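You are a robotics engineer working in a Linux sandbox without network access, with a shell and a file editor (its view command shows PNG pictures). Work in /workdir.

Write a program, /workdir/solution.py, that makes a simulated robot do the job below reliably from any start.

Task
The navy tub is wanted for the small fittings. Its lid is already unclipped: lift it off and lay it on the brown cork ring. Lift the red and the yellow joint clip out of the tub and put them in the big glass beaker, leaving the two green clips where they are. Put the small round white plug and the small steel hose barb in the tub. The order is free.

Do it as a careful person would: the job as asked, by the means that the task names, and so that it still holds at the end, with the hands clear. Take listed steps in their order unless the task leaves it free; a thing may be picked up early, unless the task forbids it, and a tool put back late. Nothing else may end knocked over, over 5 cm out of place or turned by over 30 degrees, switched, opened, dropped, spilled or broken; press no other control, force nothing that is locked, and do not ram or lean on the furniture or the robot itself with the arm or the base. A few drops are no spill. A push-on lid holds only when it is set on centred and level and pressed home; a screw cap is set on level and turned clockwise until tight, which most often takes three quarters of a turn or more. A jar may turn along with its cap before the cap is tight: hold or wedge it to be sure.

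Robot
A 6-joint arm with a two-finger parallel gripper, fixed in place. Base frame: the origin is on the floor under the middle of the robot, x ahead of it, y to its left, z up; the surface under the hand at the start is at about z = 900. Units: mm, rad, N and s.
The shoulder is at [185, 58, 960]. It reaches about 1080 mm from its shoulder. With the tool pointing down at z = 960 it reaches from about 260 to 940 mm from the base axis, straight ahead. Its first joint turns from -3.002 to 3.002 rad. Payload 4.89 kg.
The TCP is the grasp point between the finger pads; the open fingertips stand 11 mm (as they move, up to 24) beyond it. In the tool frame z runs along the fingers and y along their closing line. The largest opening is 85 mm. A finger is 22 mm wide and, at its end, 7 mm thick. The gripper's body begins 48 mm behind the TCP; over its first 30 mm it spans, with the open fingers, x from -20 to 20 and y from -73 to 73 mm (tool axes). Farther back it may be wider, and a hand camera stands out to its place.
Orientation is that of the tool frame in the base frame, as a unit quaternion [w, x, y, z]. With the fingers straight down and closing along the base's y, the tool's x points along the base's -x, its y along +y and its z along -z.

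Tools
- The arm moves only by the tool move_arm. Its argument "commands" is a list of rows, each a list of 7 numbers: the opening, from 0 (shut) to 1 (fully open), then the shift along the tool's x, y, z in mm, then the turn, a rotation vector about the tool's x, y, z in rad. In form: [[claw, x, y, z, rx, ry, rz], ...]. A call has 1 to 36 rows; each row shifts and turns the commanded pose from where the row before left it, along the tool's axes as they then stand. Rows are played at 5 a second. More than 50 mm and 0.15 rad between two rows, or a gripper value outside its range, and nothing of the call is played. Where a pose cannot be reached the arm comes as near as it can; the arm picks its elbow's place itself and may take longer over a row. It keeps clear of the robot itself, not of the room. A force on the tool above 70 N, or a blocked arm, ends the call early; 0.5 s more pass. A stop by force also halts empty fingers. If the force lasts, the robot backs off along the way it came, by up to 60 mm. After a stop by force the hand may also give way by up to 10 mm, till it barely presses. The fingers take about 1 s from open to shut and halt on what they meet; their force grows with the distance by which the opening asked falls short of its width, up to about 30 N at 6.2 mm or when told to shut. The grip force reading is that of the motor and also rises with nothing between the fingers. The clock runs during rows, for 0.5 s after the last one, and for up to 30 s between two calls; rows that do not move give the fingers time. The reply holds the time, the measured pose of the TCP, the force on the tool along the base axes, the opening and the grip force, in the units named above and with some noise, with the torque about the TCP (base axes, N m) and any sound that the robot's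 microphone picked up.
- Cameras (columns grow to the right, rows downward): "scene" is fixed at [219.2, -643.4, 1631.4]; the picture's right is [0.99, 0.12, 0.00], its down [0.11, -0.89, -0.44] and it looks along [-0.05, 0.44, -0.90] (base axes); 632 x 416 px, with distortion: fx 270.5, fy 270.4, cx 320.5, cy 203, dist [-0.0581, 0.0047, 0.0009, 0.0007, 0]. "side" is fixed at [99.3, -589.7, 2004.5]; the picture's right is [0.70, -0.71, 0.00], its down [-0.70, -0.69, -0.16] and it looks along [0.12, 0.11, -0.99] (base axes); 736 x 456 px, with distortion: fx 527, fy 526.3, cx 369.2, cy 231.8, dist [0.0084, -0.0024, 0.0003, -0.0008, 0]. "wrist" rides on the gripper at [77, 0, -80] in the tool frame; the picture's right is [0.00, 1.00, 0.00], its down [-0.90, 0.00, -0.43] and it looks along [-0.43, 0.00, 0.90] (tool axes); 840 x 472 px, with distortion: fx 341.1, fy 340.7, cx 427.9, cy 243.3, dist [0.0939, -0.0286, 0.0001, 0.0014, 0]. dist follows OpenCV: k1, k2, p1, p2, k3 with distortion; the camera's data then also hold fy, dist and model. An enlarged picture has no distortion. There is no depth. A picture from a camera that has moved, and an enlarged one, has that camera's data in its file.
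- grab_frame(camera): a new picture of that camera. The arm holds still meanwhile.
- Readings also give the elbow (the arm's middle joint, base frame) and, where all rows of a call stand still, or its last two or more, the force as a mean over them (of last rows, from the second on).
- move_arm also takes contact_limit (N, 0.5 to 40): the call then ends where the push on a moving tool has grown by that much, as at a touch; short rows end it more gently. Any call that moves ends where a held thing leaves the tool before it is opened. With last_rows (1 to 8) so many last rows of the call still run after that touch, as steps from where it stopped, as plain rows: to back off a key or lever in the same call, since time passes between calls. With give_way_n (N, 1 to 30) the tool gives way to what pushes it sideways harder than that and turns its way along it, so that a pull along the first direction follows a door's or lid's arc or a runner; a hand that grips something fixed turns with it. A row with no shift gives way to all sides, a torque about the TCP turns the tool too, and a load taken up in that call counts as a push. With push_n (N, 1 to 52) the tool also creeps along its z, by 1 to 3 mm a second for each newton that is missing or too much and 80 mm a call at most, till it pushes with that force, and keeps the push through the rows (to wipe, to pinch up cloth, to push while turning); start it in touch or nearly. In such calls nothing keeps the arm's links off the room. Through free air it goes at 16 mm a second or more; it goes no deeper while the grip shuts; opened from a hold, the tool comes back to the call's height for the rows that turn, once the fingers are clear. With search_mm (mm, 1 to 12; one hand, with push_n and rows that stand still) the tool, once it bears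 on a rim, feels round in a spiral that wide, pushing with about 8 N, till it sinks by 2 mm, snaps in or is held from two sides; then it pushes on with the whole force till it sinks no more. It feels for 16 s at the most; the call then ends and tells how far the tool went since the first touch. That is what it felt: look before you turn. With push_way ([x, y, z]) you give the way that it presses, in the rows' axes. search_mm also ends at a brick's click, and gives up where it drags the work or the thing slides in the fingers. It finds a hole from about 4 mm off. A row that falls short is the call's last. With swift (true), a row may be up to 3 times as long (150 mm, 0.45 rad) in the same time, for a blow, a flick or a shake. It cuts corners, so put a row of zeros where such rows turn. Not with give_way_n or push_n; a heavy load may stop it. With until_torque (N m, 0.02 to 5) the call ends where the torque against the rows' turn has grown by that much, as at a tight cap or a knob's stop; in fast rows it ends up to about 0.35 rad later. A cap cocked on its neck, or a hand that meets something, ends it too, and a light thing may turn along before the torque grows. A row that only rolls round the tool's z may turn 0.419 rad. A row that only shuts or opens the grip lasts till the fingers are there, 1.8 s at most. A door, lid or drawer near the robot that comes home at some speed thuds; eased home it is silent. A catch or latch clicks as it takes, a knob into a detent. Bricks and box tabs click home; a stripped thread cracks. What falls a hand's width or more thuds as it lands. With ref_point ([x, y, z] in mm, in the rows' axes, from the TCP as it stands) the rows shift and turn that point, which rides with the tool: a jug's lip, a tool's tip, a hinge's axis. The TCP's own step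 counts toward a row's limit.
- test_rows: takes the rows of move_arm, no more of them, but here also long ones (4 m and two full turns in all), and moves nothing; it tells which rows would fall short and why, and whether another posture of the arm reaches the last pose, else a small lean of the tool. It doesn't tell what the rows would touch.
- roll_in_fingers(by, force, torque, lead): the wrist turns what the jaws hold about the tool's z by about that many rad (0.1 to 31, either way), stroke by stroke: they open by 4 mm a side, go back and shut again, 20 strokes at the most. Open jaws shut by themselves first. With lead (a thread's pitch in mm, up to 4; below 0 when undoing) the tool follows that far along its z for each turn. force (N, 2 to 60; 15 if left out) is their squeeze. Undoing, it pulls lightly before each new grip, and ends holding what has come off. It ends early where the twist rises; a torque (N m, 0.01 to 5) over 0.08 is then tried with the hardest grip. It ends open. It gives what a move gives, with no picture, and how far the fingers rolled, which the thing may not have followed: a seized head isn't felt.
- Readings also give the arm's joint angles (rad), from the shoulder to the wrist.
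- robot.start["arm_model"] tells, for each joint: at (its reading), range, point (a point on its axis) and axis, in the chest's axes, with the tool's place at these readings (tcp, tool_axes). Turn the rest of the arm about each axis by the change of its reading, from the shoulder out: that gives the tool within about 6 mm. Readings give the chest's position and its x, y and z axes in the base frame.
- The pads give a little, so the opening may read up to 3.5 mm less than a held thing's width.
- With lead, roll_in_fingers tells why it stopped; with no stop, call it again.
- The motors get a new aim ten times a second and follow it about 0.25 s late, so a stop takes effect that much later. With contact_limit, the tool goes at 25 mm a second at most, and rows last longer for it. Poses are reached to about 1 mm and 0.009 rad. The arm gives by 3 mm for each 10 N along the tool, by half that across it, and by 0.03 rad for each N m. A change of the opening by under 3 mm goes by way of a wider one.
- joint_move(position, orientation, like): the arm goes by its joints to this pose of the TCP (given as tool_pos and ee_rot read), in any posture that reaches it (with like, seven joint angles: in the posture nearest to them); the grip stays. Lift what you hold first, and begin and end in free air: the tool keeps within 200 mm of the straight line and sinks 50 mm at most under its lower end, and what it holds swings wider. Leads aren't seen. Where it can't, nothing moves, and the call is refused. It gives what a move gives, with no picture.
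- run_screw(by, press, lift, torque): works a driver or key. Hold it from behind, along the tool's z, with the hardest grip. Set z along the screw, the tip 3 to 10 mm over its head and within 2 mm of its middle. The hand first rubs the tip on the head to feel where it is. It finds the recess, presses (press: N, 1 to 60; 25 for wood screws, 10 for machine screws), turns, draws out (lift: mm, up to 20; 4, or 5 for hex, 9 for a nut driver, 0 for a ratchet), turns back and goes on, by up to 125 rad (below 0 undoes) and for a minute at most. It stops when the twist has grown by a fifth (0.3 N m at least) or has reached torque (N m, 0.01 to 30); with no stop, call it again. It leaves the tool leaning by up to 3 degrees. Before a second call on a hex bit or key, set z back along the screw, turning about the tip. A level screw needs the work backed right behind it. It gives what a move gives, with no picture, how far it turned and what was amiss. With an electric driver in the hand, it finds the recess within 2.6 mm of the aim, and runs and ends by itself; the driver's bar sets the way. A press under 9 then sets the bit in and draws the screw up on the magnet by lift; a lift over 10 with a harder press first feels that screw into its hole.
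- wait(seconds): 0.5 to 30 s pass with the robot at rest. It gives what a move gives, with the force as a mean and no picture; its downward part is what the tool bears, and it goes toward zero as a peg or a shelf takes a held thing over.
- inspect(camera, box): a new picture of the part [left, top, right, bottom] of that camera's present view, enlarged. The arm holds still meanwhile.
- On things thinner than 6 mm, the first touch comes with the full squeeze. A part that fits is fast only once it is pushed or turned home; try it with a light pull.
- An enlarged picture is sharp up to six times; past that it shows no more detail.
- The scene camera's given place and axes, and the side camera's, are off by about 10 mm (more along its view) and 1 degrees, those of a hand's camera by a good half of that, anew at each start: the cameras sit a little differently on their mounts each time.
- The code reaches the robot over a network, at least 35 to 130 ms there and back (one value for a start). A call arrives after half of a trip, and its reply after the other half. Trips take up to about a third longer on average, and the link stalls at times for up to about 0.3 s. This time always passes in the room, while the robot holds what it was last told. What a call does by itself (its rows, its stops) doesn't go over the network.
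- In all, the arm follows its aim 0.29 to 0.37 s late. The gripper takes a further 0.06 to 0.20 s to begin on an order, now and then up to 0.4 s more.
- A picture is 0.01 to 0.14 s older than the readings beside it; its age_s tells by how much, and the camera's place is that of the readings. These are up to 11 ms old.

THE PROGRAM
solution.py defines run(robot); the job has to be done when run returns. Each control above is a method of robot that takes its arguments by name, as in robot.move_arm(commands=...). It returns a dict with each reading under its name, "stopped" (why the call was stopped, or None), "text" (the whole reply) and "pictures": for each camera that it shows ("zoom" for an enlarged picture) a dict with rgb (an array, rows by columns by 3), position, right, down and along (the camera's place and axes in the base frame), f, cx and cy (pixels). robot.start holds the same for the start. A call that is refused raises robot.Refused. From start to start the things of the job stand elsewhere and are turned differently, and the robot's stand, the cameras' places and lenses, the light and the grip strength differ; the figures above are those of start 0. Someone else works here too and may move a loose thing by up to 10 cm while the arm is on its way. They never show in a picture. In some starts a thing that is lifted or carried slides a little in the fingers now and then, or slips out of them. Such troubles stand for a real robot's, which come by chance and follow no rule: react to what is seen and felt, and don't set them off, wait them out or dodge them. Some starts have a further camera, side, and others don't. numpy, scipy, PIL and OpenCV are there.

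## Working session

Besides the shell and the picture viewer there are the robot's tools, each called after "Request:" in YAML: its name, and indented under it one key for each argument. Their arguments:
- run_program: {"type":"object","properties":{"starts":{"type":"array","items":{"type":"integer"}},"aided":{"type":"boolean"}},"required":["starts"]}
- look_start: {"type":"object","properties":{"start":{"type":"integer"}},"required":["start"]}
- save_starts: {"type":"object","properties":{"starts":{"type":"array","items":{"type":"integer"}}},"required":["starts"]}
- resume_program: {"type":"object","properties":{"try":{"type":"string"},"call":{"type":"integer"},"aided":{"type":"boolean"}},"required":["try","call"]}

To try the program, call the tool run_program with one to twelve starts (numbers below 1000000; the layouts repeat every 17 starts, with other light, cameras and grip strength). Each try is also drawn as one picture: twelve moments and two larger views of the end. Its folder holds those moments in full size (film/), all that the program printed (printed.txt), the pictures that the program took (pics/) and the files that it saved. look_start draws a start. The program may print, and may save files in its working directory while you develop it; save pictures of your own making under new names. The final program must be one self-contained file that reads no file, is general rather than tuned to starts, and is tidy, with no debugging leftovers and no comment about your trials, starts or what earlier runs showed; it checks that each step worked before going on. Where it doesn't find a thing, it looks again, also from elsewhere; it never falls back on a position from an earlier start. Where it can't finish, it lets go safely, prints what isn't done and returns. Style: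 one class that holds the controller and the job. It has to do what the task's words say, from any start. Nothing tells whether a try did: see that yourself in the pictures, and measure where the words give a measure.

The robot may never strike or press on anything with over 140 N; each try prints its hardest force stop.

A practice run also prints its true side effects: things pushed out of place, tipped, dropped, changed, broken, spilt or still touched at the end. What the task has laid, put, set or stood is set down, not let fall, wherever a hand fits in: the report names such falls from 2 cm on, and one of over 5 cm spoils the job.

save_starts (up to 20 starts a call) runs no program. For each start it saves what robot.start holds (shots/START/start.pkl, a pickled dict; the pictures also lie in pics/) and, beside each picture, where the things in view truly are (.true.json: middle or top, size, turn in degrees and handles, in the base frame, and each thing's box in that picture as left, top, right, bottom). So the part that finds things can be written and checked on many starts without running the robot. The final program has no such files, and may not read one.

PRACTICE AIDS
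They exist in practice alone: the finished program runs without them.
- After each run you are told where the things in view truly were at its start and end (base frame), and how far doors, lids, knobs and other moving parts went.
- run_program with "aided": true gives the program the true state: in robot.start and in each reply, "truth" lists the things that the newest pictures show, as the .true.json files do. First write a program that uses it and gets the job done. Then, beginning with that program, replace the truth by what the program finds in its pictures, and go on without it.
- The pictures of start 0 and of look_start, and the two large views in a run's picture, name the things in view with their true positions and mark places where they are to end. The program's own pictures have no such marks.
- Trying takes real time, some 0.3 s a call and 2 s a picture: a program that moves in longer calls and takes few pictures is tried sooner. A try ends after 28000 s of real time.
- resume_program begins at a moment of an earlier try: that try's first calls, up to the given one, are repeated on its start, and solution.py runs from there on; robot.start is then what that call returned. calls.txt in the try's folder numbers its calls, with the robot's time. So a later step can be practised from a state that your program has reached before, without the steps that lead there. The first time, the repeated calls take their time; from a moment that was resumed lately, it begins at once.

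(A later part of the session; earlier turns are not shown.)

View /workdir/dev/t.png

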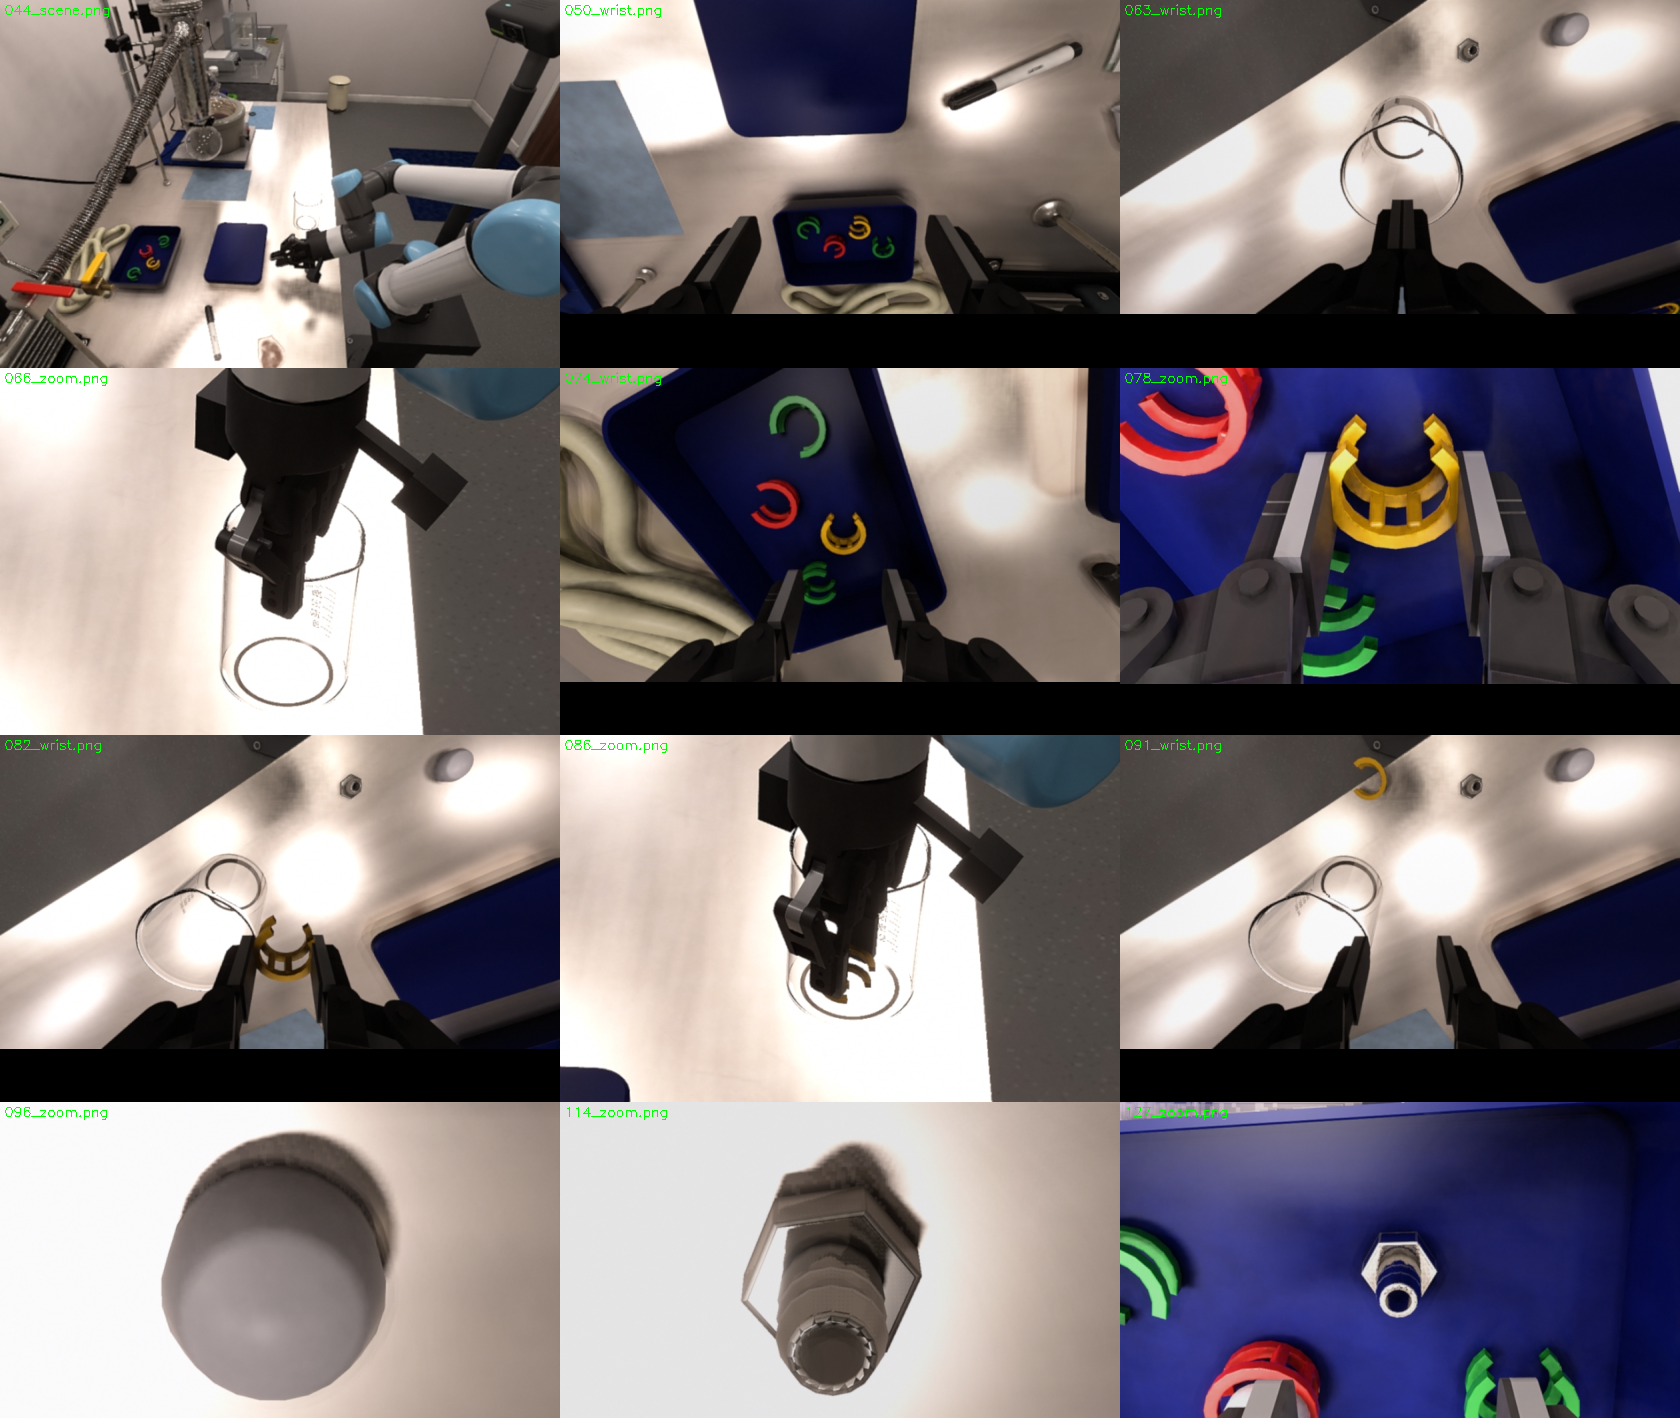

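View /workdir/runs/006_start2/film.png

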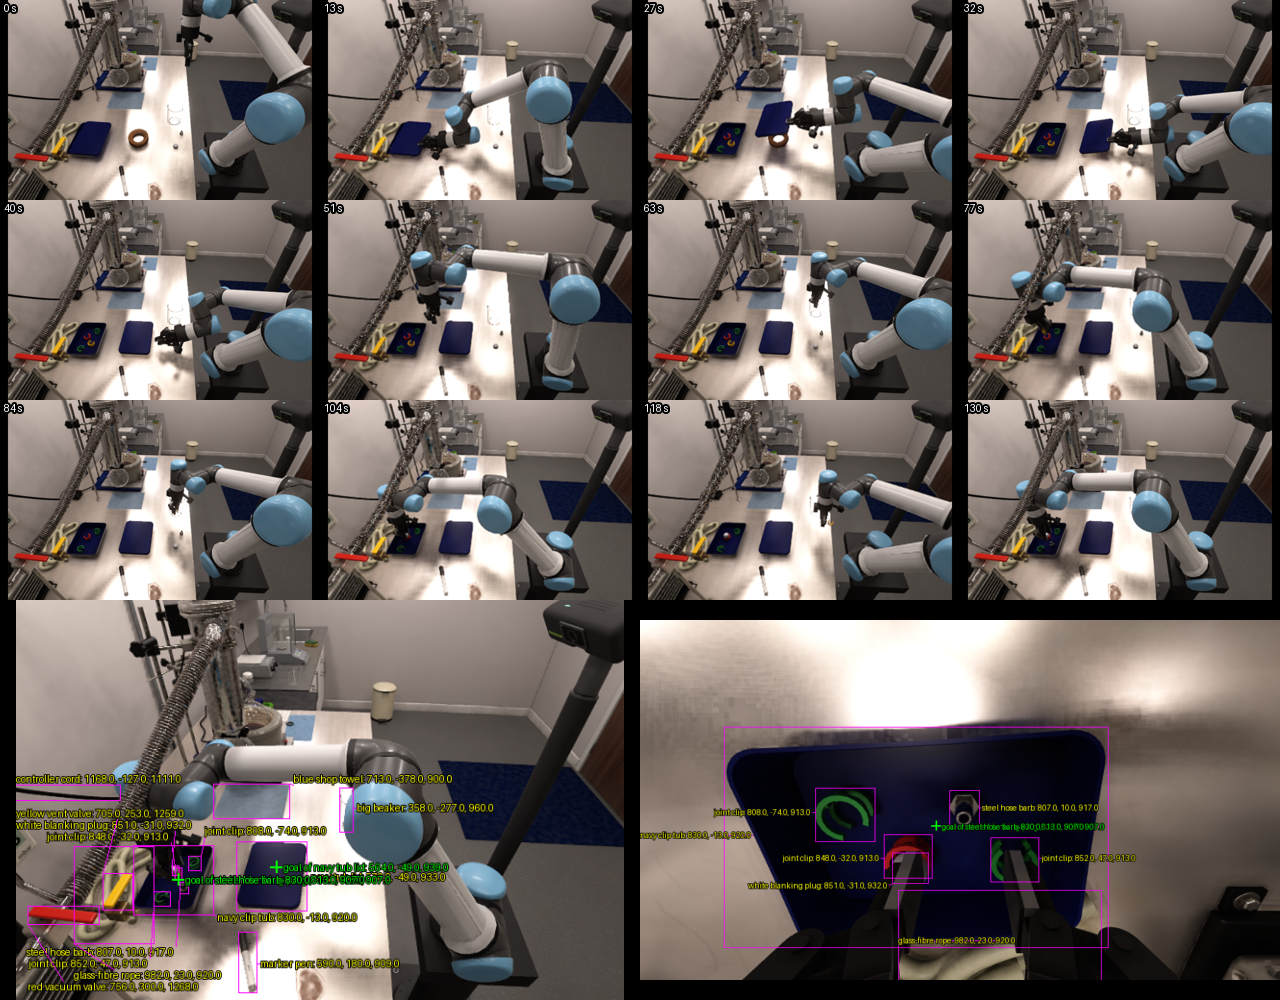

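```bash
cd /workdir
cat > dev/hose.py <<'E'
import pickle,json,glob,numpy as np,cv2
def proj(c,X):
    d=X-c['position']; v=np.stack([d@c['right'],d@c['down'],d@c['along']],1)
    x,y=v[:,0]/v[:,2],v[:,1]/v[:,2]; k=c['dist']; r=x*x+y*y; g=1+k[0]*r+k[1]*r*r
    return np.stack([c['cx']+c['f']*x*g,c['cy']+c['fy']*y*g],1),(v[:,2]>50)&(r<2.5)
n,u,z=np.meshgrid(np.arange(-300,150,8.),np.arange(-450,400,25.),np.arange(1150,1600,8.),indexing='ij')
S=np.zeros(n.size);C=np.zeros(n.size)
for i in range(17):
    s=pickle.load(open(f'shots/{i}/start.pkl','rb'))
    T={t['name']:t for t in json.load(open(f'shots/{i}/pics/000_scene.true.json'))['things']}
    c=np.array(T['navy clip tub']['centre']); a=np.radians(T['navy tub lid']['yaw']+90); N=np.array([np.cos(a),np.sin(a),0]); U=np.array([-N[1],N[0],0])
    X=c*[1,1,0]+n.reshape(-1,1)*N+u.reshape(-1,1)*U+z.reshape(-1,1)*[0,0,1]
    for k in ('scene','side'):
        p=s['pictures'][k]; g=p['rgb'].astype(np.float32).mean(2); e=cv2.GaussianBlur(np.abs(g-cv2.GaussianBlur(g,(0,0),2)),(0,0),2.5); m=(e>9).astype(float)
        uv,ok=proj(p,X); uv=np.round(uv).astype(int); ok&=(uv[:,0]>=0)&(uv[:,0]<g.shape[1])&(uv[:,1]>=0)&(uv[:,1]<g.shape[0])
        S[ok]+=m[uv[ok,1],uv[ok,0]];C[ok]+=1
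V=(S/(C+2)).reshape(n.shape)
for j in range(n.shape[1]):
    v=V[:,j]; m=v>0.85*v.max(); print(u[0,j,0],round(v.max(),2),'n',n[:,j][m].mean().round(),n[:,j][m].min(),n[:,j][m].max(),'z',z[:,j][m].mean().round(),z[:,j][m].min(),z[:,j][m].max())
E
python3 dev/hose.py
```

```text
-450.0 0.8 n 1.0 -156.0 148.0 z 1366.0 1214.0 1494.0
-425.0 0.93 n -126.0 -140.0 -108.0 z 1211.0 1150.0 1486.0
-400.0 0.86 n -21.0 -140.0 116.0 z 1302.0 1150.0 1510.0
-375.0 0.83 n -38.0 -156.0 108.0 z 1446.0 1342.0 1566.0
-350.0 0.83 n -4.0 -172.0 132.0 z 1399.0 1150.0 1590.0
-325.0 0.86 n -65.0 -124.0 44.0 z 1453.0 1374.0 1518.0
-300.0 0.87 n -118.0 -132.0 -100.0 z 1479.0 1446.0 1518.0
-275.0 0.9 n -129.0 -156.0 -108.0 z 1478.0 1446.0 1510.0
-250.0 0.91 n -136.0 -156.0 -116.0 z 1474.0 1454.0 1494.0
-225.0 0.92 n -144.0 -164.0 -124.0 z 1476.0 1454.0 1502.0
-200.0 0.92 n -150.0 -172.0 -132.0 z 1475.0 1446.0 1502.0
-175.0 0.93 n -157.0 -180.0 -132.0 z 1482.0 1454.0 1510.0
-150.0 0.93 n -157.0 -180.0 -140.0 z 1474.0 1446.0 1494.0
-125.0 0.93 n -154.0 -172.0 -132.0 z 1467.0 1438.0 1494.0
-100.0 0.93 n -146.0 -164.0 -116.0 z 1451.0 1430.0 1470.0
-75.0 0.93 n -144.0 -164.0 -124.0 z 1438.0 1414.0 1470.0
-50.0 0.93 n -136.0 -156.0 -116.0 z 1420.0 1390.0 1454.0
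-25.0 0.93 n -126.0 -148.0 -108.0 z 1403.0 1374.0 1430.0
0.0 0.93 n -117.0 -132.0 -100.0 z 1379.0 1350.0 1414.0
25.0 0.9 n -109.0 -124.0 -84.0 z 1359.0 1326.0 1398.0
50.0 0.9 n -98.0 -124.0 -84.0 z 1338.0 1310.0 1366.0
75.0 0.93 n -87.0 -108.0 -68.0 z 1315.0 1286.0 1342.0
100.0 0.93 n -83.0 -100.0 -60.0 z 1304.0 1278.0 1334.0
125.0 0.92 n -71.0 -92.0 -52.0 z 1292.0 1262.0 1318.0
150.0 0.9 n -66.0 -84.0 -52.0 z 1282.0 1246.0 1326.0
175.0 0.9 n -59.0 -76.0 -44.0 z 1268.0 1238.0 1302.0
200.0 0.9 n -50.0 -68.0 -28.0 z 1256.0 1206.0 1294.0
225.0 0.89 n -48.0 -76.0 -28.0 z 1249.0 1198.0 1286.0
250.0 0.89 n -45.0 -116.0 -12.0 z 1235.0 1198.0 1262.0
275.0 0.88 n -37.0 -132.0 -4.0 z 1232.0 1206.0 1254.0
300.0 0.81 n -3.0 -52.0 148.0 z 1219.0 1150.0 1358.0
325.0 0.83 n 18.0 -28.0 108.0 z 1185.0 1150.0 1230.0
350.0 0.8 n 18.0 -100.0 124.0 z 1182.0 1150.0 1230.0
375.0 0.8 n 25.0 -28.0 60.0 z 1172.0 1150.0 1198.0/workdir/dev/hose.py:15: RuntimeWarning: invalid value encountered in cast
  uv,ok=proj(p,X); uv=np.round(uv).astype(int); ok&=(uv[:,0]>=0)&(uv[:,0]<g.shape[1])&(uv[:,1]>=0)&(uv[:,1]<g.shape[0])
```

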